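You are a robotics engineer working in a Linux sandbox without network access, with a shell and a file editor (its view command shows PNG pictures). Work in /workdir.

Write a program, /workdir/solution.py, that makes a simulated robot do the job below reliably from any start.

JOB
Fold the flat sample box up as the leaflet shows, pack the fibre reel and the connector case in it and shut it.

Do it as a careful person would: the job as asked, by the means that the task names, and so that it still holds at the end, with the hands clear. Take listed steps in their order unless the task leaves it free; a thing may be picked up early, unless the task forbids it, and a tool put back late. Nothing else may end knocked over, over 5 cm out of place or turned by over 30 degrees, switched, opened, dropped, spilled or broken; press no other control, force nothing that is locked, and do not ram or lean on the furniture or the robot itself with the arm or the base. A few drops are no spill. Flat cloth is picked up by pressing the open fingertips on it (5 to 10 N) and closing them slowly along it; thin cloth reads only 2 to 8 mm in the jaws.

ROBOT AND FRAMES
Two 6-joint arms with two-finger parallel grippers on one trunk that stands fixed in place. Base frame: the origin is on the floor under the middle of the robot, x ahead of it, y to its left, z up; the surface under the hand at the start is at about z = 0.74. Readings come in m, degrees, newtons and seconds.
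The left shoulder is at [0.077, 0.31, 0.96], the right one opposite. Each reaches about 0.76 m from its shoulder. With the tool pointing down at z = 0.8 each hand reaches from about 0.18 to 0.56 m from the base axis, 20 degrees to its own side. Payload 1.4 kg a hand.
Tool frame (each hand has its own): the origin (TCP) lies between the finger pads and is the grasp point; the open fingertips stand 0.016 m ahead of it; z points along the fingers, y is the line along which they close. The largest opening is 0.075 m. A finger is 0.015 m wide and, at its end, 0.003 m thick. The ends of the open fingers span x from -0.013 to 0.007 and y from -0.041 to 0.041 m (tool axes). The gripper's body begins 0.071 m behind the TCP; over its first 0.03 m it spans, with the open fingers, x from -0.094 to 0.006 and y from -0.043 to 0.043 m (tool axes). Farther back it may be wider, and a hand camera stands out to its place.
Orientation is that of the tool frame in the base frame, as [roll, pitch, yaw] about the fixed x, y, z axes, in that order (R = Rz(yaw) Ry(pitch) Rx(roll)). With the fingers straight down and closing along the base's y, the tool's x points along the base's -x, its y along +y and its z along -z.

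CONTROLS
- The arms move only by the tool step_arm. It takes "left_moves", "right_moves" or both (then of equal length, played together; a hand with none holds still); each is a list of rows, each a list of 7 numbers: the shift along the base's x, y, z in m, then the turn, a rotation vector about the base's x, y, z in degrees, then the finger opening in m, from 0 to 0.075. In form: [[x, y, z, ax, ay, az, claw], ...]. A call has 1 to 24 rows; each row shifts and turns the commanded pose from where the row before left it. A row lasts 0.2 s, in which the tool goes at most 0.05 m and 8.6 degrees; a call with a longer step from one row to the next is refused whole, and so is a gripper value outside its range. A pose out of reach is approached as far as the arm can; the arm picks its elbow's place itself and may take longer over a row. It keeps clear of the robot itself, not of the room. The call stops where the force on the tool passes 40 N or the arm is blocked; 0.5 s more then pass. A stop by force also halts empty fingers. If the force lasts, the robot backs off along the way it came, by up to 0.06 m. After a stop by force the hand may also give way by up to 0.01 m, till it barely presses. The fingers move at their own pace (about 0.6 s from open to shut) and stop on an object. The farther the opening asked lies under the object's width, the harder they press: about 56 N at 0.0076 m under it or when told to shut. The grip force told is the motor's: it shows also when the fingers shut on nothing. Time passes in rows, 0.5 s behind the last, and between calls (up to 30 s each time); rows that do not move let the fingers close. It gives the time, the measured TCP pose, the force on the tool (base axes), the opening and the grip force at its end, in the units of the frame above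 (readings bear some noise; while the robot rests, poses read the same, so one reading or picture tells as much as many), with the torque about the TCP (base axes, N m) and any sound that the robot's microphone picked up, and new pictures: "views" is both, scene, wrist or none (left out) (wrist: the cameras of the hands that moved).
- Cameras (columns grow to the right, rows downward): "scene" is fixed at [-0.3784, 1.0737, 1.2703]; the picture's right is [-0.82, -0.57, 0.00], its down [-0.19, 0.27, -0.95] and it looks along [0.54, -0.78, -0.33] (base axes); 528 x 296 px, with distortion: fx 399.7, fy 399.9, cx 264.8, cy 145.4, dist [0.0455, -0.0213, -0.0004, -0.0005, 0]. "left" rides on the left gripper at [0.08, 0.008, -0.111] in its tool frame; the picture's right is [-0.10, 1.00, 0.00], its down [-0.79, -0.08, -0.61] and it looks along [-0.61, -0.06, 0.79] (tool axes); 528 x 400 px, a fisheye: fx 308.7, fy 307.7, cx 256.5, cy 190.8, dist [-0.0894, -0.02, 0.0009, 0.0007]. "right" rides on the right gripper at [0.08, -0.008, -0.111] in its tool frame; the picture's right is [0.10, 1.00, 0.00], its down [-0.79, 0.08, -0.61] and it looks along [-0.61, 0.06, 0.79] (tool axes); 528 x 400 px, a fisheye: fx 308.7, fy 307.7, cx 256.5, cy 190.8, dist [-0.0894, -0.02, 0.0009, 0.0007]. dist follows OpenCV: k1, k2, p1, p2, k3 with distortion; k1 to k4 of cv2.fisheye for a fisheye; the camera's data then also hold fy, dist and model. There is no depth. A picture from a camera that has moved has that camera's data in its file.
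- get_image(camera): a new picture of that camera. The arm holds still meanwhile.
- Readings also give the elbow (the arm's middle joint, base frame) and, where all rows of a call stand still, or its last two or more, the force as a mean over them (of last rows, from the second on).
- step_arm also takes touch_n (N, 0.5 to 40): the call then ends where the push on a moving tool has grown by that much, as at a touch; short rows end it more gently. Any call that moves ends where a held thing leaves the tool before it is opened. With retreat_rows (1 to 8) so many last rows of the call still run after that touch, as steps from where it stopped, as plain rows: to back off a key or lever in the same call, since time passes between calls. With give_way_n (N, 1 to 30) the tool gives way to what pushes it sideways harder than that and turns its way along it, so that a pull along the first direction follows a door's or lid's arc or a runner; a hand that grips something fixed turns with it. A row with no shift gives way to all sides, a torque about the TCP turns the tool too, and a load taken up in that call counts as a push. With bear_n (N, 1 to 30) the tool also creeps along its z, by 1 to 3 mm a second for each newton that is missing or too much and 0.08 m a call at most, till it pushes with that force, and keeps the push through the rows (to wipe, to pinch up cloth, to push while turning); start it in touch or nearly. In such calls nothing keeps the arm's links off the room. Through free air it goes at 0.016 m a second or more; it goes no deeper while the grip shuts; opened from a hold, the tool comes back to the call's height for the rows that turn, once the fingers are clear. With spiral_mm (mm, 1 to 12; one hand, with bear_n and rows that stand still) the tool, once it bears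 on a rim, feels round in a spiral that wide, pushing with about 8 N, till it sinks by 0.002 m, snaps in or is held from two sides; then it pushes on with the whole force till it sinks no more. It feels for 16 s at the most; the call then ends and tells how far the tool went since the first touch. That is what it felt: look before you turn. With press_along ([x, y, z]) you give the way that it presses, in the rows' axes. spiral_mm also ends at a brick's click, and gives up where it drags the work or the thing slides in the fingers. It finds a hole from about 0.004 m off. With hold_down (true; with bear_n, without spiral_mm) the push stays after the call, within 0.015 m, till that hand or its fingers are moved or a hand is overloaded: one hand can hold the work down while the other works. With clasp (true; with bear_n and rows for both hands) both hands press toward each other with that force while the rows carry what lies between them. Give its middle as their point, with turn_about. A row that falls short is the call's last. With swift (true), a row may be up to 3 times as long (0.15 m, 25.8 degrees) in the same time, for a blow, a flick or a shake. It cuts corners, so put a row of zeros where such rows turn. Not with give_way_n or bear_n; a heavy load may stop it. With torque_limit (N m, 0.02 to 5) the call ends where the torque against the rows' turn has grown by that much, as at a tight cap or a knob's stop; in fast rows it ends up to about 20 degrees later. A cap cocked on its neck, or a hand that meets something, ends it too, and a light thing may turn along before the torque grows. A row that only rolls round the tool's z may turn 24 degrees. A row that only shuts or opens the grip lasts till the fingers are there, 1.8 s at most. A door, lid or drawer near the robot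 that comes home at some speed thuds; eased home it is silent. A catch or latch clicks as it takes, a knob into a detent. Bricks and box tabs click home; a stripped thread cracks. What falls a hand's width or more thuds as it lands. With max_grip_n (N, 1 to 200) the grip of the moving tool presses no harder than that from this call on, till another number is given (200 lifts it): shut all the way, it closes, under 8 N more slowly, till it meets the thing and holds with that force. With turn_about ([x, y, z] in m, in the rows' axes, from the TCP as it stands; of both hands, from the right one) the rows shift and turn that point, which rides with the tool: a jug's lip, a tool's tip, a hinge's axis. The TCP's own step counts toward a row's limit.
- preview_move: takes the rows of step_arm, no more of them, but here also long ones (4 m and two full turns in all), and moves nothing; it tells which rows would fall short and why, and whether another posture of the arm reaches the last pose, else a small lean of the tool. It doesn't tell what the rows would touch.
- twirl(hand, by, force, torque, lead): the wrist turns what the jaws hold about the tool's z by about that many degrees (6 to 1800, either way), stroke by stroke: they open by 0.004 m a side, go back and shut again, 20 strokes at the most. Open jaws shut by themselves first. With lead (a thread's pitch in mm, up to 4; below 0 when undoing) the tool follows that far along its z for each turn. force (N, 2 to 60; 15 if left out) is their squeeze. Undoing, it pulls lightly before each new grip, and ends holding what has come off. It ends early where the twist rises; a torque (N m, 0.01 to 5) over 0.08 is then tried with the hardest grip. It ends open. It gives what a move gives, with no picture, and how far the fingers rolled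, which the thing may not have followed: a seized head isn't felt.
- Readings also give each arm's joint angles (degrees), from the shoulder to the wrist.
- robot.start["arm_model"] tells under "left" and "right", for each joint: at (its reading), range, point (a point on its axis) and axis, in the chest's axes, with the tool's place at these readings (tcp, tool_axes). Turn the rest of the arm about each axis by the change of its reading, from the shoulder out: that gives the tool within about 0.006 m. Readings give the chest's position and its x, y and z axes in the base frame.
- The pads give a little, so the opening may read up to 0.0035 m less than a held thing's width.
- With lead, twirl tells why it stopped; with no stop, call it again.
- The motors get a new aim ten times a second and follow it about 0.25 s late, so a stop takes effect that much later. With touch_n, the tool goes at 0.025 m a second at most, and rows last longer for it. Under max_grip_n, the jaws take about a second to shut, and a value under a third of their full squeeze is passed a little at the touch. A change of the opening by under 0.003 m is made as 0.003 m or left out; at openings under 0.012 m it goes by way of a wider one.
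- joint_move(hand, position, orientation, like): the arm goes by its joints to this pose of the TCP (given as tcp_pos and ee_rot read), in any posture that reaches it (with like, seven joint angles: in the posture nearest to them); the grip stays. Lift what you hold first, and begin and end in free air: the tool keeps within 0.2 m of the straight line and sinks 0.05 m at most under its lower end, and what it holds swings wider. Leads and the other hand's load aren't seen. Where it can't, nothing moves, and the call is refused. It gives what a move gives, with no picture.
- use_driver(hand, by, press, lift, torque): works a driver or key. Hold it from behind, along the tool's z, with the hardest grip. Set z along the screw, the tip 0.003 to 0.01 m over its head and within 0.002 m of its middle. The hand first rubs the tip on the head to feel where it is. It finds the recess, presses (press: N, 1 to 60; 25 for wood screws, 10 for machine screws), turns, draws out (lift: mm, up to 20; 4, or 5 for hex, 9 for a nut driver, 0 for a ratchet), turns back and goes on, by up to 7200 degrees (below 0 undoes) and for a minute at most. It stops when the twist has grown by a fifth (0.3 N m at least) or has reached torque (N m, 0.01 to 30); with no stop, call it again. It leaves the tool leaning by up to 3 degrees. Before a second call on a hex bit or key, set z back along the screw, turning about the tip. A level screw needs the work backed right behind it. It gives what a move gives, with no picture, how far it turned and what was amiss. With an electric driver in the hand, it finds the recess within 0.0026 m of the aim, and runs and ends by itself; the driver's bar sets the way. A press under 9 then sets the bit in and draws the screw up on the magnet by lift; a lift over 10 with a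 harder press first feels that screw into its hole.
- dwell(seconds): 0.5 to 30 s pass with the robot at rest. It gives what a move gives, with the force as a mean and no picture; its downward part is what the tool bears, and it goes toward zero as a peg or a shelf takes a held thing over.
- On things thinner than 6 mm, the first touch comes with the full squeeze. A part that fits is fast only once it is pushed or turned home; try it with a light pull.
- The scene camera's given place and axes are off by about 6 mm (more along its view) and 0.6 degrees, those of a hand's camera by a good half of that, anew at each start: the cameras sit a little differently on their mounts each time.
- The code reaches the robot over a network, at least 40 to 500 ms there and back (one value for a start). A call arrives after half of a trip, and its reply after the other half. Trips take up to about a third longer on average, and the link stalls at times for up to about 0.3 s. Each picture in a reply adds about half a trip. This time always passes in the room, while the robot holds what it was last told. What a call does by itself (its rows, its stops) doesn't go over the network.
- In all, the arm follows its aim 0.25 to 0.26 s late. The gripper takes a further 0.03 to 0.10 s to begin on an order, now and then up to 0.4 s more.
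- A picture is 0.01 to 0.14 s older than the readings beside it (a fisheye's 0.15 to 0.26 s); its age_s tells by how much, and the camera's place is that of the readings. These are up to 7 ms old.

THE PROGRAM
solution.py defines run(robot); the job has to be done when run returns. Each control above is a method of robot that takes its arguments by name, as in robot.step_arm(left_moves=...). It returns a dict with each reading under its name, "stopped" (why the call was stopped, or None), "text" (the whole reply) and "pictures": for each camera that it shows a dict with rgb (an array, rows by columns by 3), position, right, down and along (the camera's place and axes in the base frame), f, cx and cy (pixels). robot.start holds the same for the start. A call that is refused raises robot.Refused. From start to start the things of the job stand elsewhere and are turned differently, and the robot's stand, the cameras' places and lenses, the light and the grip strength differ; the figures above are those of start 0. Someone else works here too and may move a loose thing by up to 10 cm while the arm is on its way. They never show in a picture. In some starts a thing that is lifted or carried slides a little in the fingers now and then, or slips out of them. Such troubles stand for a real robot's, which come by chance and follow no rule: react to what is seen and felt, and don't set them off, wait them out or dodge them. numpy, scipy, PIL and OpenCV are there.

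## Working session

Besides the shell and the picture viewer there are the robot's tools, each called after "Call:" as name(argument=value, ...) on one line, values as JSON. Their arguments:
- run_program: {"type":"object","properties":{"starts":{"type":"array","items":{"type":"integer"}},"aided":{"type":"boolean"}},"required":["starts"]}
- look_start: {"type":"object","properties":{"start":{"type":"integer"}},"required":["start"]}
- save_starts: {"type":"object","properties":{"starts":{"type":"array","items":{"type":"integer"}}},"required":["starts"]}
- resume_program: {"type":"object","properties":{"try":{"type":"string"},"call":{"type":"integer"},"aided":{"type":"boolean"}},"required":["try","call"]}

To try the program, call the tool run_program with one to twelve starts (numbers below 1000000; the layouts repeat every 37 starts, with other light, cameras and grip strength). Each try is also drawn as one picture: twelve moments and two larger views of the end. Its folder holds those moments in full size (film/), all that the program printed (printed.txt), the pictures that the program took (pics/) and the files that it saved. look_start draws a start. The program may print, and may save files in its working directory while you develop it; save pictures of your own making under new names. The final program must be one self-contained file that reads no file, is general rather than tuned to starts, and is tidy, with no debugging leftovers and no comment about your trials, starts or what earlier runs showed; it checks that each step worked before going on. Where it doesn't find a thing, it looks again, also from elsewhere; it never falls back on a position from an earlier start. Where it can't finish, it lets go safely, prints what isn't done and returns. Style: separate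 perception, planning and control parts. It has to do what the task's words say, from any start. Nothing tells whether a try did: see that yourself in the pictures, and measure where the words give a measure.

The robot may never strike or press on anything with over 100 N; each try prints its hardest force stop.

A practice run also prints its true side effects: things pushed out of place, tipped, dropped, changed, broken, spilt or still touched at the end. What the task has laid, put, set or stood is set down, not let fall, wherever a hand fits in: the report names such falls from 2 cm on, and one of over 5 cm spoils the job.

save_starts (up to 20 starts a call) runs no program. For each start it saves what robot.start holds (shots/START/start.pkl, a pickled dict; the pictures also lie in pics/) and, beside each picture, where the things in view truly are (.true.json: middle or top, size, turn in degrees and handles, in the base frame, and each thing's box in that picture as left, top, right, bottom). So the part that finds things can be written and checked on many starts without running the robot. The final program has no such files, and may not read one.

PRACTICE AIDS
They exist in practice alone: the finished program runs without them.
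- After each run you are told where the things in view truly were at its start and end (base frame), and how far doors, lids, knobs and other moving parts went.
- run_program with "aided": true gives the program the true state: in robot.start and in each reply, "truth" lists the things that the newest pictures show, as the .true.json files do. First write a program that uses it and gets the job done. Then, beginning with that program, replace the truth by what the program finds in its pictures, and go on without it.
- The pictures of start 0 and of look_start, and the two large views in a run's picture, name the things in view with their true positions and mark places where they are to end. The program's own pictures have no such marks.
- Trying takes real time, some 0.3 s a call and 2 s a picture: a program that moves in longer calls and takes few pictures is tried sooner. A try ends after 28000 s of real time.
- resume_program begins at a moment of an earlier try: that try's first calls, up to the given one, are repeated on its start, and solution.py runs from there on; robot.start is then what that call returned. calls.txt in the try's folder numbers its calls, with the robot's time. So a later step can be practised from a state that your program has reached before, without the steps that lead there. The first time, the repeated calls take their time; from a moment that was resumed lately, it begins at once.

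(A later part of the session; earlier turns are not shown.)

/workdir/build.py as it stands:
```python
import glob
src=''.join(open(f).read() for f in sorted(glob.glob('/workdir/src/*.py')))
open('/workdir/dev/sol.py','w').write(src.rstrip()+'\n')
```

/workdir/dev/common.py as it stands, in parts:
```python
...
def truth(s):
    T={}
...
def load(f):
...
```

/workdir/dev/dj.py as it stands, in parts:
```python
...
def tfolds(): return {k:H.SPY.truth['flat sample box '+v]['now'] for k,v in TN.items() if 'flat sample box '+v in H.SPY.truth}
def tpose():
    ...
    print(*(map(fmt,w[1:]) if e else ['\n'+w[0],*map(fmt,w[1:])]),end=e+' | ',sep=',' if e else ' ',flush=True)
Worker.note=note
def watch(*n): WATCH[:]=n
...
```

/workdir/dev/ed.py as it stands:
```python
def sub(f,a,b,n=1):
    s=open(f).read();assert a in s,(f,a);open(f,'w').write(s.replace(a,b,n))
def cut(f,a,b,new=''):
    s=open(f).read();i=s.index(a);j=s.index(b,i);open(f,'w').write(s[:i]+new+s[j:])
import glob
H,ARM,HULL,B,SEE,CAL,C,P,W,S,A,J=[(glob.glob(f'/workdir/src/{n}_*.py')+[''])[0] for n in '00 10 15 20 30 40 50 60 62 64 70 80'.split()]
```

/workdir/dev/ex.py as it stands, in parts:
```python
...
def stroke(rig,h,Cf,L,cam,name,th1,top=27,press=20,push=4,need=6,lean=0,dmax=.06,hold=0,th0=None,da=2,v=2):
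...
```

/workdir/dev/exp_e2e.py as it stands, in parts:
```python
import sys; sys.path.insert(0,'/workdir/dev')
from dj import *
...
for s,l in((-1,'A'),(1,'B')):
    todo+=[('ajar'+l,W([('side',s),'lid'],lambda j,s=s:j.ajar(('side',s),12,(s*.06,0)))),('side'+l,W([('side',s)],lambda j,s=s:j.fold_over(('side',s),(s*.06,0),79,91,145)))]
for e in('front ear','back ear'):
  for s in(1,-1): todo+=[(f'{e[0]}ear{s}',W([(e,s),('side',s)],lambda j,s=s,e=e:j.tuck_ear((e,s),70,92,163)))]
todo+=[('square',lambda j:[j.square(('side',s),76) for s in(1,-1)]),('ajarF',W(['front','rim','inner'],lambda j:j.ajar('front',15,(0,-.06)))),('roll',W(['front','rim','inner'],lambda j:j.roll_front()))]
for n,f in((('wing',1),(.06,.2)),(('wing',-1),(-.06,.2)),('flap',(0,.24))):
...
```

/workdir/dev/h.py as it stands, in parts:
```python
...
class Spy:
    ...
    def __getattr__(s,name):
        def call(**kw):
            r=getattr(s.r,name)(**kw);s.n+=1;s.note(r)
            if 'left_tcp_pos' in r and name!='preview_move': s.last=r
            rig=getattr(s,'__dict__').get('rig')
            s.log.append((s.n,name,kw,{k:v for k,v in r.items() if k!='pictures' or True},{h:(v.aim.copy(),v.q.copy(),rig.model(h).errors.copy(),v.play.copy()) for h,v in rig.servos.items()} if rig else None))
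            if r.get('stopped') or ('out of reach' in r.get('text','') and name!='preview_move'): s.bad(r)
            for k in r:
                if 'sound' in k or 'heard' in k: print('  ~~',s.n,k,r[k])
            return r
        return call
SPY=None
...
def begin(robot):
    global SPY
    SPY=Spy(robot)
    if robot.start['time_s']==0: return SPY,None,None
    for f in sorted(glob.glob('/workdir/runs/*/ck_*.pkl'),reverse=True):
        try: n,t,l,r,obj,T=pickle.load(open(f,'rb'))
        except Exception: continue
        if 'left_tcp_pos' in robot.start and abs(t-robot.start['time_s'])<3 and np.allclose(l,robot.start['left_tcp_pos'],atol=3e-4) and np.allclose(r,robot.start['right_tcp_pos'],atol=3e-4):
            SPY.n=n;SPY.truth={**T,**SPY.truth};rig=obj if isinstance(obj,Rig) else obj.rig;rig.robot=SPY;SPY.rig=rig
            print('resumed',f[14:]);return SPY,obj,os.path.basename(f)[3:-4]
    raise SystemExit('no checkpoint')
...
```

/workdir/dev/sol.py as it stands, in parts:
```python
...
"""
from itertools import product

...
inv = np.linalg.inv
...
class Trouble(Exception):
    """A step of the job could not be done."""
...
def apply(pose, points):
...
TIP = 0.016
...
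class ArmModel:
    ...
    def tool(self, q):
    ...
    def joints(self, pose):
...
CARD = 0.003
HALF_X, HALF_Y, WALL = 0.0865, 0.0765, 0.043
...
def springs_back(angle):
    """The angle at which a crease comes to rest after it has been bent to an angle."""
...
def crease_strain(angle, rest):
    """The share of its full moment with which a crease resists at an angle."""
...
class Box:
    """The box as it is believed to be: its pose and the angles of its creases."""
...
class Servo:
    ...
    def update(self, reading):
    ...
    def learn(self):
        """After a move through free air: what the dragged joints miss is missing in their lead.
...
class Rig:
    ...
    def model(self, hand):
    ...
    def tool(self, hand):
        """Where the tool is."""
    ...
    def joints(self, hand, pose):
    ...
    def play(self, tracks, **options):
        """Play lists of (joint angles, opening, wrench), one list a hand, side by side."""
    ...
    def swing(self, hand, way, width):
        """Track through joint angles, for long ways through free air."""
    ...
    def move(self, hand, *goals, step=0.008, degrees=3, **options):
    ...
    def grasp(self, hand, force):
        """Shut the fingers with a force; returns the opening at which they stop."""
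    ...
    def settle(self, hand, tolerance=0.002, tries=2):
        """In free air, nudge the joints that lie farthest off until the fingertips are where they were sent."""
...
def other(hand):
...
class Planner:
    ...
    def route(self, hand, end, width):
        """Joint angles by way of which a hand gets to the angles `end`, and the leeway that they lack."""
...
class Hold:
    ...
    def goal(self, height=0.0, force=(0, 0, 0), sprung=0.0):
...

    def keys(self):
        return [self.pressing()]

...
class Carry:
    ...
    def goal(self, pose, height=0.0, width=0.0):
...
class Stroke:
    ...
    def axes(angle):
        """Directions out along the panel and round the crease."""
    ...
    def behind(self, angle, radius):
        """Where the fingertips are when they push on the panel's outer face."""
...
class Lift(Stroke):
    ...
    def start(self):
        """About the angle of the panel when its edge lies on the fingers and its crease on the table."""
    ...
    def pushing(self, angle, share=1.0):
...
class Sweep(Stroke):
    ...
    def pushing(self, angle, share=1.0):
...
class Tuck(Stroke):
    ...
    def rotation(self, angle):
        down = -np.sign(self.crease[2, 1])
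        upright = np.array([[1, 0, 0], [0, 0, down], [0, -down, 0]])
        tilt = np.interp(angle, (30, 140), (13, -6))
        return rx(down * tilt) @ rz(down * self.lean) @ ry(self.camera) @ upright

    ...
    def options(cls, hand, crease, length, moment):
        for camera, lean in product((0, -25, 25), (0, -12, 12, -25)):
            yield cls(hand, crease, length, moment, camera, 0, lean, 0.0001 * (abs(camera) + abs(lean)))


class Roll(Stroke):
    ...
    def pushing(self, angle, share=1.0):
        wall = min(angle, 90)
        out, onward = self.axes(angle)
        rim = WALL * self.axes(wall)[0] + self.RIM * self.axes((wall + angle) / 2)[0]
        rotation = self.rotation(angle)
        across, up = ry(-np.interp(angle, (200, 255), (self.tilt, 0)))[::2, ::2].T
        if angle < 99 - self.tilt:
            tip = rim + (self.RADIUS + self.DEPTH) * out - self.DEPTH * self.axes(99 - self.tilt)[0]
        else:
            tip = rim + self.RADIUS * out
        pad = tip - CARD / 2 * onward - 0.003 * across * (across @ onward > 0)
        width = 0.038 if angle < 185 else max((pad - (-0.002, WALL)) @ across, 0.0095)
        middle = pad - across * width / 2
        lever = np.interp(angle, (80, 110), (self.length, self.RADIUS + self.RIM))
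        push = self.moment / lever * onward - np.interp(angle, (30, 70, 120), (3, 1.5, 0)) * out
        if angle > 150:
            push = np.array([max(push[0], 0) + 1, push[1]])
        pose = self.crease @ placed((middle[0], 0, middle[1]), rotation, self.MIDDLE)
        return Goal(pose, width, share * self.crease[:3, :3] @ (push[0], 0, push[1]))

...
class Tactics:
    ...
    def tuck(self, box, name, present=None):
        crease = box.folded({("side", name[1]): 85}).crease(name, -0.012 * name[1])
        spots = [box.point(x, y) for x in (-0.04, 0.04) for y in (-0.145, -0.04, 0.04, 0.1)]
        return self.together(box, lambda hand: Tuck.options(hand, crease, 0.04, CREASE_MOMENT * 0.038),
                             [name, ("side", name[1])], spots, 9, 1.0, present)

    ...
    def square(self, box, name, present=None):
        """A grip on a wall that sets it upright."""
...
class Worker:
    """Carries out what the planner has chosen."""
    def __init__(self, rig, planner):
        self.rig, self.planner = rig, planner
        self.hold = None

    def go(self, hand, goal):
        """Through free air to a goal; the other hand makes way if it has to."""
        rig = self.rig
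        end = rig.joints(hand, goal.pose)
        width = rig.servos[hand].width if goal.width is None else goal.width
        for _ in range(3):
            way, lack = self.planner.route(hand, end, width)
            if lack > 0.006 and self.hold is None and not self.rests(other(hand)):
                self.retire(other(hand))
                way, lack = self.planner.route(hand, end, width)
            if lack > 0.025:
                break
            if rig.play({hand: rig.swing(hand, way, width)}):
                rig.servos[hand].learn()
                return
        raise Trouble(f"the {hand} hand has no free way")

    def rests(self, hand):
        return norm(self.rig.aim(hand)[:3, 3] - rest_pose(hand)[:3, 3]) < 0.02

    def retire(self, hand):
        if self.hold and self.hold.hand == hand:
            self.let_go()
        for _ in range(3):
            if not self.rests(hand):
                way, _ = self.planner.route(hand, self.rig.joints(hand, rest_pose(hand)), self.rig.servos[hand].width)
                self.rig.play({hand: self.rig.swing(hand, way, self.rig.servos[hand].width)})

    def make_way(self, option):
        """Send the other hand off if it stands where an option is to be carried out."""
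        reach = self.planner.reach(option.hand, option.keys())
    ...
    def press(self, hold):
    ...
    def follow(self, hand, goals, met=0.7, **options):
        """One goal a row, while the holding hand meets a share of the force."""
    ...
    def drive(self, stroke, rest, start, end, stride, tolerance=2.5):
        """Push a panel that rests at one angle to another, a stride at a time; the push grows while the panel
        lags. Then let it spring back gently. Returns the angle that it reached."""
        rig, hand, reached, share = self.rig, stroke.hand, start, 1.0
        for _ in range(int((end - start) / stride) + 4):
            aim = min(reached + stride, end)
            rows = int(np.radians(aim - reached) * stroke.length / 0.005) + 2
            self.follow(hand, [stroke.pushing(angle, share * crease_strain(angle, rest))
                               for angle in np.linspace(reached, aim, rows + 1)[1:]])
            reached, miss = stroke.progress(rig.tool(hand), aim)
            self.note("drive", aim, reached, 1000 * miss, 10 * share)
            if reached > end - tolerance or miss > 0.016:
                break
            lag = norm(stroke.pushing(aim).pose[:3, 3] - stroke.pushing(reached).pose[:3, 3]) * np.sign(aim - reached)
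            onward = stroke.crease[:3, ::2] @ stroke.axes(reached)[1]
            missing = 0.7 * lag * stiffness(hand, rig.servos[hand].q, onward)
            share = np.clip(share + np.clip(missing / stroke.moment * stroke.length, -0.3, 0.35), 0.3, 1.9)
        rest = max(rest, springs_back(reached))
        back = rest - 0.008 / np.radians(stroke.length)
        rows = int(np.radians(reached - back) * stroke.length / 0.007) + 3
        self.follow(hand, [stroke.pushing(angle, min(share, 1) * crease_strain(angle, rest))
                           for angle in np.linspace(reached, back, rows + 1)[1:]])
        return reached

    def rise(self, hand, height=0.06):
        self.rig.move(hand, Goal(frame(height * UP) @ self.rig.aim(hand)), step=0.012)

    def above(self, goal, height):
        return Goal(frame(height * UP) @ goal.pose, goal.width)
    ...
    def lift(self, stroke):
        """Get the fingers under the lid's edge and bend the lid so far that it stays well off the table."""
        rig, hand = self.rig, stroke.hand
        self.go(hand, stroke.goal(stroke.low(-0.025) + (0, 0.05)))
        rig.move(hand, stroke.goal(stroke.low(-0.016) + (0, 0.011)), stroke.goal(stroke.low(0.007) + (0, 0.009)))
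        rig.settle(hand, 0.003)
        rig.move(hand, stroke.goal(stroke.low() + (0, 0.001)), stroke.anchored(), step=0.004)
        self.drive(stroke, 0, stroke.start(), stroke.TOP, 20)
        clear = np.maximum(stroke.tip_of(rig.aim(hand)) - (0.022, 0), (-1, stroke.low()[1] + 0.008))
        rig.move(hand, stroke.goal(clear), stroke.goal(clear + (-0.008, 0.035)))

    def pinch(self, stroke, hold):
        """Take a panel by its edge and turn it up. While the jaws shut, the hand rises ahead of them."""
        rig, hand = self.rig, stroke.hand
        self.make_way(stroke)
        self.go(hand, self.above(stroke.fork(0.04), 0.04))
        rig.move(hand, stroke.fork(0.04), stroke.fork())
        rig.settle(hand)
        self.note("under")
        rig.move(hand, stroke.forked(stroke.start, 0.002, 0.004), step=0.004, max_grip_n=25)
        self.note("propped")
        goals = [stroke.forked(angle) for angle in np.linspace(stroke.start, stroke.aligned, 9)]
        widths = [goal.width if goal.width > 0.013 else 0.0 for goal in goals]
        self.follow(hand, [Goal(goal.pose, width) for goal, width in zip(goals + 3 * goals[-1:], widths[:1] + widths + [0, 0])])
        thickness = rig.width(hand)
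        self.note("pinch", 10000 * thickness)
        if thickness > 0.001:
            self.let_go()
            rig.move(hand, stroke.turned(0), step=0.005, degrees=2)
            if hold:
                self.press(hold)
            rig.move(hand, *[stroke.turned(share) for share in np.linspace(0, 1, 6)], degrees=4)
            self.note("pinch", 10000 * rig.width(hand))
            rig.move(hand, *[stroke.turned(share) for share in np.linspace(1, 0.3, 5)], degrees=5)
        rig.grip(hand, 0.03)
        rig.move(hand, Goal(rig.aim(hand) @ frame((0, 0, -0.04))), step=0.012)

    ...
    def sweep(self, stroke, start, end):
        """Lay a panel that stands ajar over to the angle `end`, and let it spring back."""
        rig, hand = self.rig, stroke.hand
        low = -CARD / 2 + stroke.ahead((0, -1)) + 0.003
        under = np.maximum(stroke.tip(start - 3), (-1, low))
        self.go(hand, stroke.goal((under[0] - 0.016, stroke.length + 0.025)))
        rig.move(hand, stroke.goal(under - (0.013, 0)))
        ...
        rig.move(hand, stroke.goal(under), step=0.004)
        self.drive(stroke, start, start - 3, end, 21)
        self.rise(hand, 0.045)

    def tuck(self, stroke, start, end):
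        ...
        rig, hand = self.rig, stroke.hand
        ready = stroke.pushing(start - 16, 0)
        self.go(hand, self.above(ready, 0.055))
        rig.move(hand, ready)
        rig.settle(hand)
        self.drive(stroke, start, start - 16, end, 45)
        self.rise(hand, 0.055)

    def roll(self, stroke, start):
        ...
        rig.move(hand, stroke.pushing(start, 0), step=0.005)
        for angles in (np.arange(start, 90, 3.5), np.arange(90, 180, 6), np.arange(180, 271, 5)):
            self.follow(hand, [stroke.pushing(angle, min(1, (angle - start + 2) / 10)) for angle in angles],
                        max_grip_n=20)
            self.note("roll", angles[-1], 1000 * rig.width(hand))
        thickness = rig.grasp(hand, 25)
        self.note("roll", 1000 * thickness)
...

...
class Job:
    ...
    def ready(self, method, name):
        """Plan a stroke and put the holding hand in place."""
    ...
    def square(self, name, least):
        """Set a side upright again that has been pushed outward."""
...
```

View /tmp/v.png

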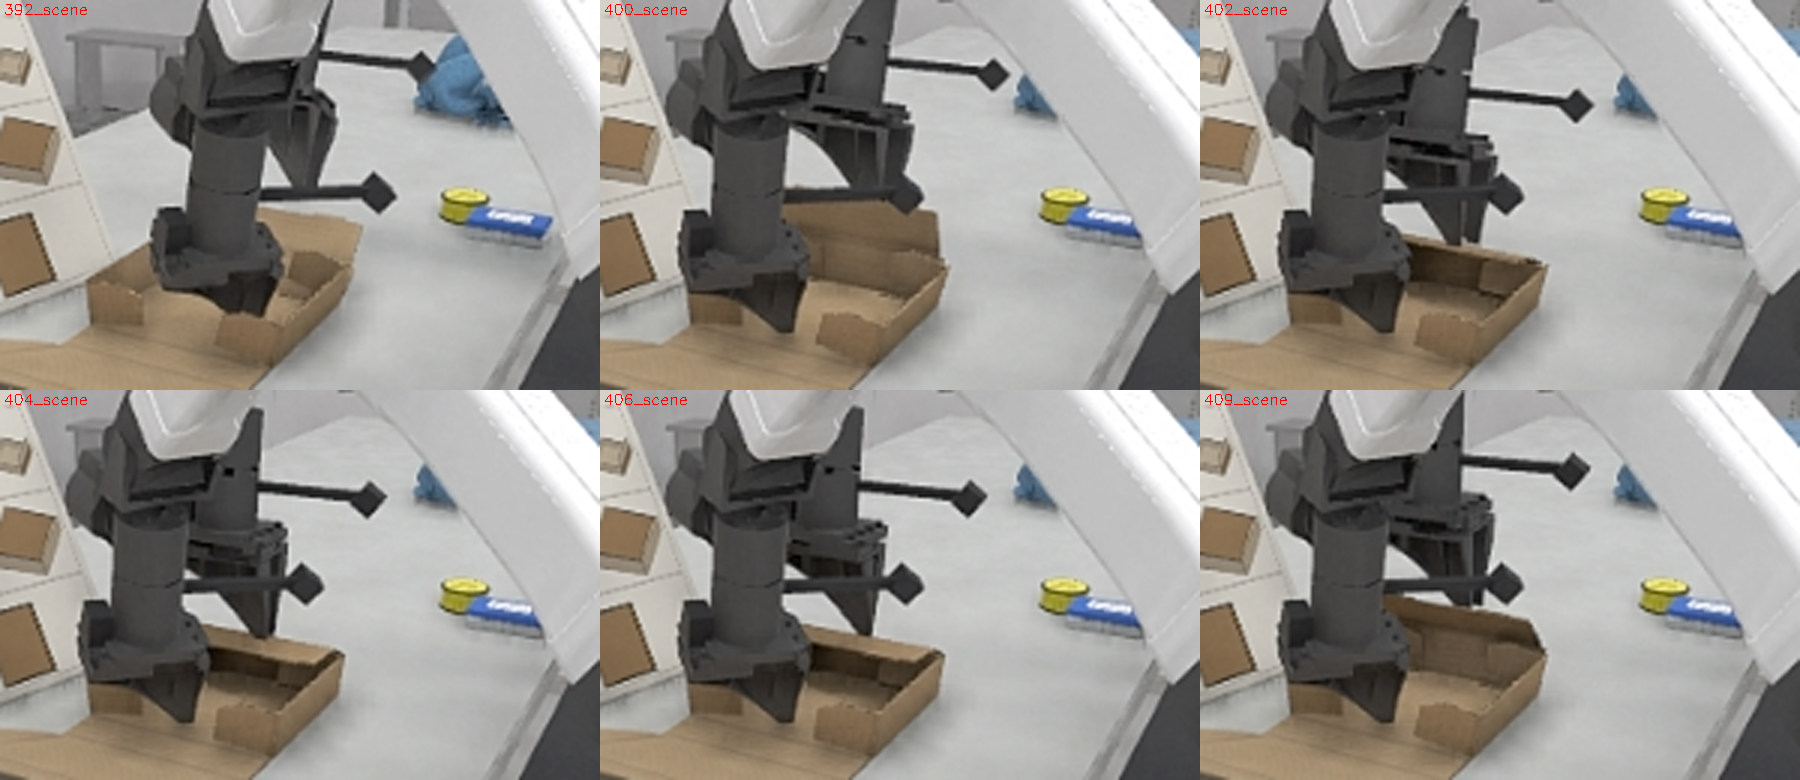

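```bash
cd /workdir; sed -n 25,50p runs/057_start1/printed.txt | cut -c1-260 | grep -v '^$' | grep -v '^position\|^CK' | head -14; python3 - <<'E'
import pickle
L=pickle.load(open('/workdir/runs/057_start1/log.pkl','rb'))
print([k for k in L[-3][3]]);print(L[-4][3]['text'][-500:])
E
```

```text
[194] obs lid=20 flap=1 sL=79 feL=-3 beL=-3 sR=79 feR=84 beR=-11 [0.337 0.086] -1.0 tilt 0 
[205] obs lid=20 flap=1 sL=79 feL=-3 beL=-3 sR=79 feR=84 beR=-11 [0.454 0.085] -0.6 tilt 0 
plan ('front ear', -1) 15 Tuck:l(-25,0,-12)@[0.35 0.02] Hold:r@[ 0.48 -0.06]z[-0.1  0.4] None | 26,30,4,10=33+79 | 76,82,1,7=80+79 | 128,128,2,4=123+74 | 163,162,1,4=156+66 |   !! 217 None ['left row 5 (row 5: the arm would meet the other arm; short by 0.01 m 
[218] obs lid=20 flap=1 sL=66 feL=81 beL=-3 sR=79 feR=84 beR=-11 [0.454 0.086] -0.6 tilt 0 
[232] obs fr=1 bk=-1 lid=20 flap=1 sL=66 feL=80 beL=-3 sR=85 feR=84 beR=-11 [ 0.337 -0.053] -0.7 tilt 0 
plan ('back ear', 1) 15 Tuck:l(-25,0,-12)@[0.41 0.02] Hold:r@[ 0.28 -0.19]z[-0.1  0.2] None | 18,-13,4,10=-5+74 | 32,57,2,14=53+92 | 102,98,15,10=24+85 | 143,138,2,14=21+84 | 163,159,2,18=18+69 | 163,159,2,19=18+69 | 163,160,2,19=18+69 | 163,160,3,19=18+69 | 
[250] obs fr=-1 lid=21 flap=1 sL=66 feL=80 beL=-3 sR=69 feR=84 beR=18 [ 0.336 -0.053] -0.6 tilt 0 
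plan ('side', 1) 15 Carry:r->[ 0.32 -0.05],-0 None None | 
[262] obs lid=21 flap=1 sL=66 feL=80 beL=-3 sR=85 feR=84 beR=18 [ 0.336 -0.053] -0.5 tilt 0 
plan ('back ear', 1) 15 Tuck:l(-25,0,-12)@[0.41 0.02] Hold:r@[ 0.28 -0.19]z[-0.1  0.2] None | 47,54,9,10=50+85 | 99,93,7,7=91+85 | 138,138,2,10=137+78 | 171,165,6,10=165+72 | 171,165,6,14=165+72 | 171,166,6,18=166+71 | 171,172,7,19=171+68 | 
[279] obs lid=21 flap=1 sL=66 feL=80 beL=-3 sR=69 feR=84 beR=96 [ 0.335 -0.053] 0.0 tilt 0 
[289] obs lid=21 flap=1 sL=66 feL=80 beL=-3 sR=86 feR=84 beR=96 [ 0.453 -0.051] -0.1 tilt 0 
plan ('side', -1) 15 Carry:r->[ 0.44 -0.05],0 None None | 
['stopped', 'text', 'time_s', 'left_tcp_pos', 'left_ee_rot', 'left_force', 'left_mean force', 'left_moment', 'left_width', 'left_grip_force', 'left_joint angles', 'left_elbow', 'right_tcp_pos', 'right_ee_rot', 'right_force', 'right_mean force', 'right_moment', 'right_width', 'right_grip_force', 'right_joint angles', 'right_elbow', "right joints allow a turn about the tool's z of", 'chest position', 'chest axes', 'truth', 'pictures']
taken
```

```bash
cd /workdir; cat > dev/tp.py <<'E'
"""tp.py RUN hand first last crease-expr : tip (aim, reached) in a crease frame of the true box"""
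import sys,glob,pickle
from dj import *
import h as H
run=glob.glob(f'/workdir/runs/{int(sys.argv[1]):03d}_*')[0];hand=sys.argv[2];a,b=map(int,sys.argv[3:5])
L=pickle.load(open(run+'/log.pkl','rb'));job=pickle.load(open(sorted(glob.glob(run+'/ck_*.pkl'))[-1],'rb'))[4];M=job.rig.model(hand)
class S: truth={}
H.SPY=S;cr=None
for i,(n,name,kw,r,sv) in enumerate(L[:-1]):
    S.fresh={t['name']:t for t in r.get('truth',[])};S.truth.update(S.fresh)
    if not a<=n<=b or name!='step_arm' or hand+'_moves' not in kw: continue
    if cr is None: box=Box(job.off@tpose(),tfolds());cr=eval(sys.argv[5])
    f=lambda q:(apply(inv(cr)@M.tool(q),(0.001,0,TIP))*1000).round(0)
    fo=tfolds();print(n,len(kw[hand+'_moves']),f(sv[hand][0]),f(L[i+1][4][hand][1]),'F',(cr[:3,:3].T@r[hand+'_force']).round(0),'w',round(1000*r[hand+'_width'],1),*[f'{fo[k]:.0f}' for k in eval(sys.argv[6])])
E
cd dev; python3 tp.py 57 left 233 246 "box.crease(('back ear',1))" "[('back ear',1),('side',1),'lid',('wing',1)]"
```

```text
235 18 [-34.  43. -18.] [72. 58.  6.] F [-6. -1. 10.] w 0.0 -11 85 20 0
236 18 [-34.  43. -18.] [-31.  48. -23.] F [-5. -1. 14.] w 0.0 -11 85 20 0
237 10 [-34. -12. -22.] [-34.  13. -23.] F [-2.  9. -5.] w 0.0 -14 69 21 0
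238 2 [-34. -12. -22.] [-35.  13. -24.] F [ -1.   6. -11.] w 0.0 -14 68 21 0
239 2 [-34. -12. -22.] [-33.  12. -24.] F [-3. 17. -9.] w 0.0 -14 68 21 0
240 8 [-40. -12.   6.] [-34.  16. -13.] F [ -4.  11. -10.] w 0.0 -5 74 21 0
241 8 [-38. -12.  15.] [-28.   3.  31.] F [ 0.  2. -1.] w 0.0 53 92 21 0
242 8 [  0. -12.  41.] [ -3. -21.  56.] F [ 2. -2. -7.] w 0.0 24 85 21 0
243 8 [ 29. -12.  28.] [ 27. -16.  32.] F [-4.  1.  5.] w 0.0 21 84 21 0
244 5 [ 37. -12.  17.] [ 34. -18.  18.] F [-5.  2.  8.] w 0.0 18 69 21 0
245 2 [ 37. -12.  17.] [ 34. -18.  18.] F [-4.  2.  7.] w 0.0 18 69 21 0
246 2 [ 37. -12.  17.] [ 34. -18.  18.] F [-2.  2.  6.] w 0.0 18 69 21 0
```

```bash
cd /workdir
cat > /tmp/e.py <<'E'
import sys; sys.path.insert(0,'/workdir/dev')
from ed import *
sub(W,'(13, -6))','(11, -11))')
sub(W,'''    def keys(self):
        return [self.pushing(angle) for angle in (-12, 90, 165)]''','''    def ready(self, angle):
        return self.goal(self.behind(angle, self.length) - 0.024 * self.axes(angle)[1], angle=angle)

    def keys(self):
        return [self.ready(-14), self.pushing(90), self.pushing(160)]''')
sub(A,'''        ready = stroke.pushing(start - 16, 0)
        self.go(hand, self.above(ready, 0.055))
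        rig.move(hand, ready)
        rig.settle(hand)
        self.drive(stroke, start, start - 16, end, 45)
''','''        self.go(hand, self.above(stroke.ready(start), 0.055))
        rig.move(hand, stroke.ready(start), stroke.pushing(start - 14, 0))
        rig.settle(hand)
        self.relax(stroke, start, self.drive(stroke, start, start - 14, end, 45, 4))
''')
sub(A,'''        lags. Then let it spring back gently. Returns the angle that it reached."""''','''        lags. Returns the angle that it reached."""''')
sub(A,'0.3, 1.9)','0.3, 2.1)')
sub(A,'''        rest = max(rest, springs_back(reached))
        back''','''        return reached

    def relax(self, stroke, rest, reached):
        """Go back along a stroke, so that the panel springs back gently."""
        rest = max(rest, springs_back(reached))
        back''')
sub(A,'''        self.follow(hand, [stroke.pushing(angle, min(share, 1) * crease_strain(angle, rest))
                           for angle in np.linspace(reached, back, rows + 1)[1:]])
        return reached
''','''        self.follow(stroke.hand, [stroke.pushing(angle, 0.7 * crease_strain(angle, rest))
                                  for angle in np.linspace(reached, back, rows + 1)[1:]])
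''')
sub(A,'self.drive(stroke, 0, stroke.start(), stroke.TOP, 20)','self.relax(stroke, 0, self.drive(stroke, 0, stroke.start(), stroke.TOP, 20))')
sub(A,'self.drive(stroke, start, start - 3, end, 21)','self.relax(stroke, start, self.drive(stroke, start, start - 3, end, 21))')
sub(W,'width = 0.038 if angle < 185 else max((pad - (-0.002, WALL)) @ across, 0.0095)','''backing = pad[0] + CARD / 2 + np.interp(angle, (180, 215), (0.009, 0))
        width = 0.048 if angle < 180 else np.clip(backing / across[0], 0.0095, 0.048)''')
sub(A,'''        for angles in (np.arange(start, 90, 3.5), np.arange(90, 180, 6), np.arange(180, 271, 5)):
            self.follow(hand, [stroke.pushing(angle, min(1, (angle - start + 2) / 10)) for angle in angles],
                        max_grip_n=20)
''','''        reached = self.drive(stroke, start, start, 95, 32, 8)
        reached = self.drive(stroke, start, reached, 185, 24, 5)
        for angles in np.array_split(np.arange(reached, 271, 4), 3):
            self.follow(hand, [stroke.pushing(angle) for angle in angles], max_grip_n=30)
''')
sub(A,'thickness = rig.grasp(hand, 25)','thickness = rig.grasp(hand, 40)')
sub('dev/exp_e2e.py','79,91,145','85,93,158')
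sub('dev/exp_e2e.py','70,92,163','70,92,161')
sub('dev/exp_e2e.py',"j.square(('side',s),76)","j.square(('side',s),84)")
sub('dev/h.py',"            return r\n        return call","            if 'click' in r.get('text',''): print('  ~~click',s.n)\n            return r\n        return call")
E
python3 /tmp/e.py && python3 build.py; cp dev/exp_e2e.py solution.py; echo "SNAP['roll']=('scene',)" >> solution.py
```

```text
(no output)
```

Call:
resume_program(try="055_start1", call=99, aided=true)

```text
start 1: the program ran to its end; ended at 489 s after 112 calls; force stops 0; side effects: sample box inner is still touched; picture: runs/058_start1/film.png
truly, at the start (base frame, m): flat sample box middle [0.434, 0.067, 0.741], turned -3.0 degrees; fibre reel middle [0.481, -0.137, 0.753], turned -35.0 degrees; flat sample box inside top [0.435, 0.068, 0.743], turned -3.0 degrees; connector case middle [0.465, -0.249, 0.752], turned 51.0 degrees; flat sample box left side middle [0.326, 0.072, 0.741], turned to 0.0 degrees (shut 90.0, open 0.0); flat sample box left back ear middle [0.332, 0.17, 0.741], turned to 0.0 degrees (shut 90.0, open 0.0); flat sample box back wall middle [0.44, 0.165, 0.741], turned to -0.0 degrees (shut 90.0, open 0.0); flat sample box left front ear middle [0.321, -0.028, 0.741], turned to -0.0 degrees (shut 90.0, open 0.0); flat sample box left lid wing middle [0.347, 0.266, 0.741], turned to 0.0 degrees (shut 90.0, open 0.0); flat sample box front wall middle [0.429, -0.032, 0.741], turned to -0.0 degrees (shut 90.0, open 0.0); flat sample box lid middle [0.445, 0.258, 0.741], turned to 0.0 degrees (shut 90.0, open 0.0); flat sample box wall top middle [0.428, -0.056, 0.741], turned to -0.0 degrees (shut 90.0, open 0.0);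 flat sample box inner wall middle [0.427, -0.081, 0.741], turned to 0.0 degrees (shut 90.0, open 0.0); flat sample box right side middle [0.542, 0.061, 0.741], turned to 0.0 degrees (shut 90.0, open 0.0); flat sample box right back ear middle [0.547, 0.158, 0.741], turned to 0.0 degrees (shut 90.0, open 0.0); flat sample box lid flap middle [0.449, 0.346, 0.741], turned to 0.0 degrees (shut 90.0, open 0.0)
truly, at the end (base frame, m): flat sample box middle [0.487, 0.1, 0.742], turned -14.0 degrees; fibre reel middle [0.34, -0.428, 0.753], turned 0.0 degrees; flat sample box inside top [0.487, 0.102, 0.743], turned -14.0 degrees; connector case middle [0.282, -0.385, 0.752], turned 0.0 degrees; flat sample box inner wall middle [0.451, -0.043, 0.741], turned to 0.0 degrees (shut 90.0, open 0.0); flat sample box wall top middle [0.457, -0.019, 0.741], turned to -0.0 degrees (shut 90.0, open 0.0); flat sample box left front ear middle [0.398, 0.027, 0.764], turned to 44.9 degrees (shut 90.0, open 0.0); flat sample box front wall middle [0.463, 0.005, 0.741], turned to 0.0 degrees (shut 90.0, open 0.0); flat sample box right front ear middle [0.527, 0.012, 0.764], turned to 85.0 degrees (shut 90.0, open 0.0); flat sample box left side middle [0.402, 0.122, 0.763], turned to 87.8 degrees (shut 90.0, open 0.0); flat sample box right side middle [0.571, 0.079, 0.763], turned to 88.2 degrees (shut 90.0, open 0.0); flat sample box left back ear middle [0.414, 0.216, 0.763], turned to -29.0 degrees (shut 90.0, open 0.0); flat sample box back wall middle [0.511, 0.196, 0.742], turned to -0.2 degrees (shut 90.0, open 0.0); flat sample box right back ear middle [0.607, 0.167, 0.763], turned to -31.9 degrees (shut 90.0, open 0.0); leaflet middle [0.743, 0.08, 0.873], turned -106.0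 degrees; flat sample box left lid wing middle [0.438, 0.307, 0.769], turned to 0.1 degrees (shut 90.0, open 0.0)
truly, parts that move: flat sample box left side turns from 90 (shut) to 0 (open) degrees: 0 at the start, 0 to 153.3 on the way, 87.8 at the end; flat sample box left back ear turns from 90 (shut) to 0 (open) degrees: 0 at the start, -51.7 to 0 on the way, -29 at the end; flat sample box back wall turns from 90 (shut) to 0 (open) degrees: -0 at the start, -1.9 to 0.6 on the way, -0.2 at the end; flat sample box left front ear turns from 90 (shut) to 0 (open) degrees: -0 at the start, -51.7 to 89.3 on the way, 44.9 at the end; flat sample box left lid wing turns from 90 (shut) to 0 (open) degrees: 0 at the start, 0 to 0.1 on the way, 0.1 at the end; flat sample box front wall turns from 90 (shut) to 0 (open) degrees: -0 at the start, -2.8 to 1.1 on the way, 0 at the end; flat sample box lid turns from 90 (shut) to 0 (open) degrees: 0 at the start, 0 to 21.9 on the way, 21.9 at the end; flat sample box wall top turns from 90 (shut) to 0 (open) degrees: -0 at the start, -0 to 1.5 on the way, -0 at the end
] obs bk=-2 lid=16 flap=1 sL=88 feL=-29 beL=-29 sR=1 feR=1 beR=1 [ 0.38  -0.012] -45.3 tilt 14 =1+16 | =1+16 | 23=53+14 | 23=101+19 | 
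[143] obs fr=1 bk=-1 lid=20 flap=1 sL=87 feL=-29 beL=-29 sR=51 feR=1 beR=1 [ 0.383 -0.01 ] -46.1 tilt 0 
CK ajarB call 143

position 17 None | 
plan ('side', 1) 16 Sweep:r(90,22,18)@[ 0.4 -0.1] Hold:l@[0.4  0.02]z[ 0.1 -0.4] None | 69,68,1,10=71 | 89,93,0,10=94 | 114,120,1,9=119 | 141,135,0,8=136 | 156,144,1,10=141 | 158,148,1,13=144 | 158,150,1,17=146 | 158,152,0,20=148 | 158,159,0,21=154 | 
[160] obs lid=20 flap=1 sL=87 feL=-29 beL=-29 sR=88 feR=-32 beR=-32 [ 0.383 -0.011] -46.3 tilt 0 
CK sideB call 160

position 13 Carry:r->[0.32 0.09],-0 | 
[170] obs bk=-1 lid=20 flap=1 sL=87 feL=-29 beL=-29 sR=88 feR=-32 beR=-32 [0.333 0.088] -0.1 tilt 0 
plan ('front ear', 1) 14 Tuck:r(-25,0,-25)@[0.41 0.02] Hold:l@[0.28 0.19]z[-0.1 -0.2] None | -1,1,2,10=-1+88 | 46,47,2,9=47+88 | 92,97,2,8=97+87 | 142,148,1,5=146+83 | 161,165,1,3=162+80 | 
[185] obs lid=21 flap=1 sL=87 feL=-29 beL=-29 sR=80 feR=85 beR=-32 [0.333 0.087] 0.0 tilt 0 
CK fear1 call 185

position 14 Carry:l->[0.44 0.09],0 | 
[196] obs lid=21 flap=1 sL=87 feL=-29 beL=-29 sR=88 feR=85 beR=-32 [0.45  0.086] -0.5 tilt 0 
plan ('front ear', -1) 15 Tuck:l(0,0,12)@[0.35 0.02] Hold:r@[ 0.48 -0.06]z[-0.1  0.4] None | 2,8,0,10=6+87 | 53,43,3,7=43+94 | 88,73,9,10=43+96 | 118,111,9,14=54+92 | 156,160,15,18=89+78 | 
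[208] obs lid=22 flap=1 sL=88 feL=45 beL=-29 sR=88 feR=85 beR=-32 [0.487 0.1  ] -14.4 tilt 0 
position 17 None | 
plan ('front ear', -1) 19 Tuck:l(0,0,0)@[0.37 0.05] Hold:r@[ 0.48 -0.06]z[-0.1  0.4] None |   !! 209 None ['left row 3 (row 3: the arm would meet the other arm; short by 0.005 m and 3.0 degrees)']
  !! 210 None ['left row 1 (row 1: the arm would meet the other arm; short by 0.005 m and 3.0 degrees)']
  !! 211 None ['left row 1 (row 1: the arm would meet the other arm; short by 0.005 m and 3.0 degrees)']
Traceback (most recent call last):
  File "/workdir/dev/sol.py", line 2021, in tuck_ear
    self.worker.tuck(self.ready(self.tactics.tuck, name), self.box.angle(name), end)
    ~~~~~~~~~~~~~~~~^^^^^^^^^^^^^^^^^^^^^^^^^^^^^^^^^^^^^^^^^^^^^^^^^^^^^^^^^^^^^^^^
  File "/workdir/dev/sol.py", line 1869, in tuck
    self.go(hand, self.above(stroke.ready(start), 0.055))
    ~~~~~~~^^^^^^^^^^^^^^^^^^^^^^^^^^^^^^^^^^^^^^^^^^^^^^
  File "/workdir/dev/sol.py", line 1678, in go
    raise Trouble(f"the {hand} hand has no free way")
sol.Trouble: the left hand has no free way
```

```bash
cd /workdir
cat > /tmp/e.py <<'E'
import sys; sys.path.insert(0,'/workdir/dev')
from ed import *
sub(W,'np.interp(angle, (30, 140), (11, -11))','np.interp(angle, (50, 135), (16, -11))')
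sub(W,'''product((0, -25, 25), (0, -12, 12, -25)):
            yield cls(hand, crease, length, moment, camera, 0, lean, 0.0001 * (abs(camera) + abs(lean)))''','''product((0, -25, 25), (-3, -14, -25)):
            yield cls(hand, crease, length, moment, camera, 0, lean, 0.0001 * (abs(camera) + abs(lean + 12)))''')
sub(W,'self.ready(-14), self.pushing(90)','self.ready(-30), self.pushing(90)')
sub(S,'spots, 9, 1.0, present)','spots, 12, 1.0, present)')
cut(A,'    def go(self','    def rests(','''    def go(self, hand, goal):
        """Through free air to a goal. The other hand makes way if it has to, and takes up its hold again."""
        rig, hold = self.rig, self.hold
        end = rig.joints(hand, goal.pose)
        width = rig.servos[hand].width if goal.width is None else goal.width
        for attempt in range(3):
            way, lack = self.planner.route(hand, end, width)
            if (attempt or lack > (0.015 if self.hold else 0.006)) and self.retire(other(hand)):
                way, lack = self.planner.route(hand, end, width)
            if lack < 0.025 and rig.play({hand: rig.swing(hand, way, width)}):
                rig.servos[hand].learn()
                if hold:
                    with self.staying(hand):
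                        self.press(hold)
                return
        raise Trouble(f"the {hand} hand has no free way")

    @contextmanager
    def staying(self, hand):
        """Meanwhile this hand does not make way."""
        before, self.busy = self.busy, hand
        try:
            yield
        finally:
            self.busy = before

''')
sub(A,'''        self.hold = None

    def go''','''        self.hold = self.busy = None

    def go''')
sub(A,'''    def retire(self, hand):
''','''    def retire(self, hand):
        """Send a hand to its place of rest; tells whether it went."""
        if hand == self.busy or self.rests(hand):
            return False
''')
sub(A,'''self.rig.swing(hand, way, self.rig.servos[hand].width)})

    def make_way''','''self.rig.swing(hand, way, self.rig.servos[hand].width)})
        return True

    def make_way''')
sub(A,'''            if hold:
                self.press(hold)
            rig.move(hand, *[stroke.turned''','''            if hold:
                with self.staying(hand):
                    self.press(hold)
            rig.move(hand, *[stroke.turned''')
sub(H,'from itertools import','from contextlib import contextmanager\nfrom itertools import')
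sub('dev/dj.py','Worker.note=note','Worker.note=note;Worker.busy=None')
E
python3 /tmp/e.py && python3 build.py; cp dev/exp_e2e.py solution.py; echo "SNAP['roll']=('scene',)" >> solution.py
```

```text
(no output)
```

Call:
resume_program(try="058_start1", call=185, aided=true)

```text
start 1: the program crashed; ended at 422 s after 0 calls; force stops 0; side effects: sample box back is still touched; picture: runs/059_start1/film.png
truly, at the start (base frame, m): flat sample box middle [0.434, 0.067, 0.741], turned -3.0 degrees; fibre reel middle [0.481, -0.137, 0.753], turned -35.0 degrees; flat sample box inside top [0.435, 0.068, 0.743], turned -3.0 degrees; connector case middle [0.465, -0.249, 0.752], turned 51.0 degrees; flat sample box left side middle [0.326, 0.072, 0.741], turned to 0.0 degrees (shut 90.0, open 0.0); flat sample box left back ear middle [0.332, 0.17, 0.741], turned to 0.0 degrees (shut 90.0, open 0.0); flat sample box back wall middle [0.44, 0.165, 0.741], turned to -0.0 degrees (shut 90.0, open 0.0); flat sample box left front ear middle [0.321, -0.028, 0.741], turned to -0.0 degrees (shut 90.0, open 0.0); flat sample box left lid wing middle [0.347, 0.266, 0.741], turned to 0.0 degrees (shut 90.0, open 0.0); flat sample box front wall middle [0.429, -0.032, 0.741], turned to -0.0 degrees (shut 90.0, open 0.0); flat sample box lid middle [0.445, 0.258, 0.741], turned to 0.0 degrees (shut 90.0, open 0.0); flat sample box wall top middle [0.428, -0.056, 0.741], turned to -0.0 degrees (shut 90.0, open 0.0); flat sample box inner wall middle [0.427, -0.081, 0.741], turned to 0.0 degrees (shut 90.0, open 0.0); flat sample box right side middle [0.542, 0.061, 0.741], turned to 0.0 degrees (shut 90.0, open 0.0); flat sample box right back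 ear middle [0.547, 0.158, 0.741], turned to 0.0 degrees (shut 90.0, open 0.0); flat sample box lid flap middle [0.449, 0.346, 0.741], turned to 0.0 degrees (shut 90.0, open 0.0)
truly, at the end (base frame, m): flat sample box middle [0.333, 0.087, 0.742], turned 0.0 degrees; fibre reel middle [0.34, -0.428, 0.753], turned 0.0 degrees; flat sample box inside top [0.333, 0.089, 0.743], turned 0.0 degrees; connector case middle [0.282, -0.385, 0.752], turned 0.0 degrees; flat sample box back wall middle [0.333, 0.186, 0.741], turned to -0.0 degrees (shut 90.0, open 0.0); flat sample box left back ear middle [0.234, 0.182, 0.762], turned to -29.0 degrees (shut 90.0, open 0.0); flat sample box right front ear middle [0.397, 0.012, 0.767], turned to 85.1 degrees (shut 90.0, open 0.0); flat sample box front wall middle [0.333, -0.011, 0.742], turned to 0.2 degrees (shut 90.0, open 0.0); flat sample box lid middle [0.333, 0.274, 0.767], turned to 20.6 degrees (shut 90.0, open 0.0); flat sample box wall top middle [0.333, -0.036, 0.742], turned to 0.0 degrees (shut 90.0, open 0.0); flat sample box left side middle [0.246, 0.087, 0.763], turned to 87.2 degrees (shut 90.0, open 0.0); flat sample box left lid wing middle [0.235, 0.277, 0.768], turned to 0.1 degrees (shut 90.0, open 0.0); flat sample box inner wall middle [0.333, -0.06, 0.742], turned to -0.0 degrees (shut 90.0, open 0.0); flat sample box right side middle [0.424, 0.087, 0.763], turned to 79.7 degrees (shut 90.0, open 0.0); flat sample box right back ear middle [0.436, 0.181, 0.76], turned to -32.0 degrees (shut 90.0, open 0.0); flat sample box left front ear middle [0.232, -0.01, 0.762], turned to -28.8 degrees (shut 90.0, open 0.0)
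truly, parts that move: flat sample box left side turns from 90 (shut) to 0 (open) degrees: 0 at the start, 0 to 153.3 on the way, 87.2 at the end; flat sample box left back ear turns from 90 (shut) to 0 (open) degrees: 0 at the start, -51.7 to 0 on the way, -29 at the end; flat sample box back wall turns from 90 (shut) to 0 (open) degrees: -0 at the start, -1.9 to 0.5 on the way, -0 at the end; flat sample box left front ear turns from 90 (shut) to 0 (open) degrees: -0 at the start, -51.7 to -0 on the way, -28.8 at the end; flat sample box left lid wing turns from 90 (shut) to 0 (open) degrees: 0 at the start, 0 to 0.1 on the way, 0.1 at the end; flat sample box front wall turns from 90 (shut) to 0 (open) degrees: -0 at the start, -0 to 1.1 on the way, 0.2 at the end; flat sample box lid turns from 90 (shut) to 0 (open) degrees: 0 at the start, 0 to 20.6 on the way, 20.6 at the end; flat sample box wall top turns from 90 (shut) to 0 (open) degrees: -0 at the start, -0 to -0 on the way, 0 at the end
no checkpoint
```

```bash
cd /workdir/dev; python3 - <<'E'
import pickle,sol
from dj import *
n,t,l,r,obj,T=pickle.load(open('/workdir/runs/058_start1/ck_fear1.pkl','rb'));print(n,t,l,r)
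E
sed -n 183,187p ../runs/058_start1/calls.txt | cut -c1-150; tail -3 ../runs/059_start1/calls.txt | cut -c1-150
```

```text
185 421.5 [0.2845, 0.1794, 0.7617] [0.3852, 0.0014, 0.8311]
183 419.3 s step_arm
184 421.5 s step_arm
185 421.6 s get_image
186 425.1 s step_arm
187 429.6 s step_arm
183 419.3 s step_arm
184 421.5 s step_arm
185 421.6 s get_image
```

```bash
cd /workdir; sed -i 's/atol=3e-4/atol=3e-3/g; s/    raise SystemExit(.no checkpoint.)/    raise SystemExit("no checkpoint %s"%[robot.start.get(k) for k in("time_s","left_tcp_pos","right_tcp_pos")])/' dev/h.py; grep -n "no checkpoint" dev/h.py
```

```text
50:    raise SystemExit("no checkpoint %s"%[robot.start.get(k) for k in("time_s","left_tcp_pos","right_tcp_pos")])
```

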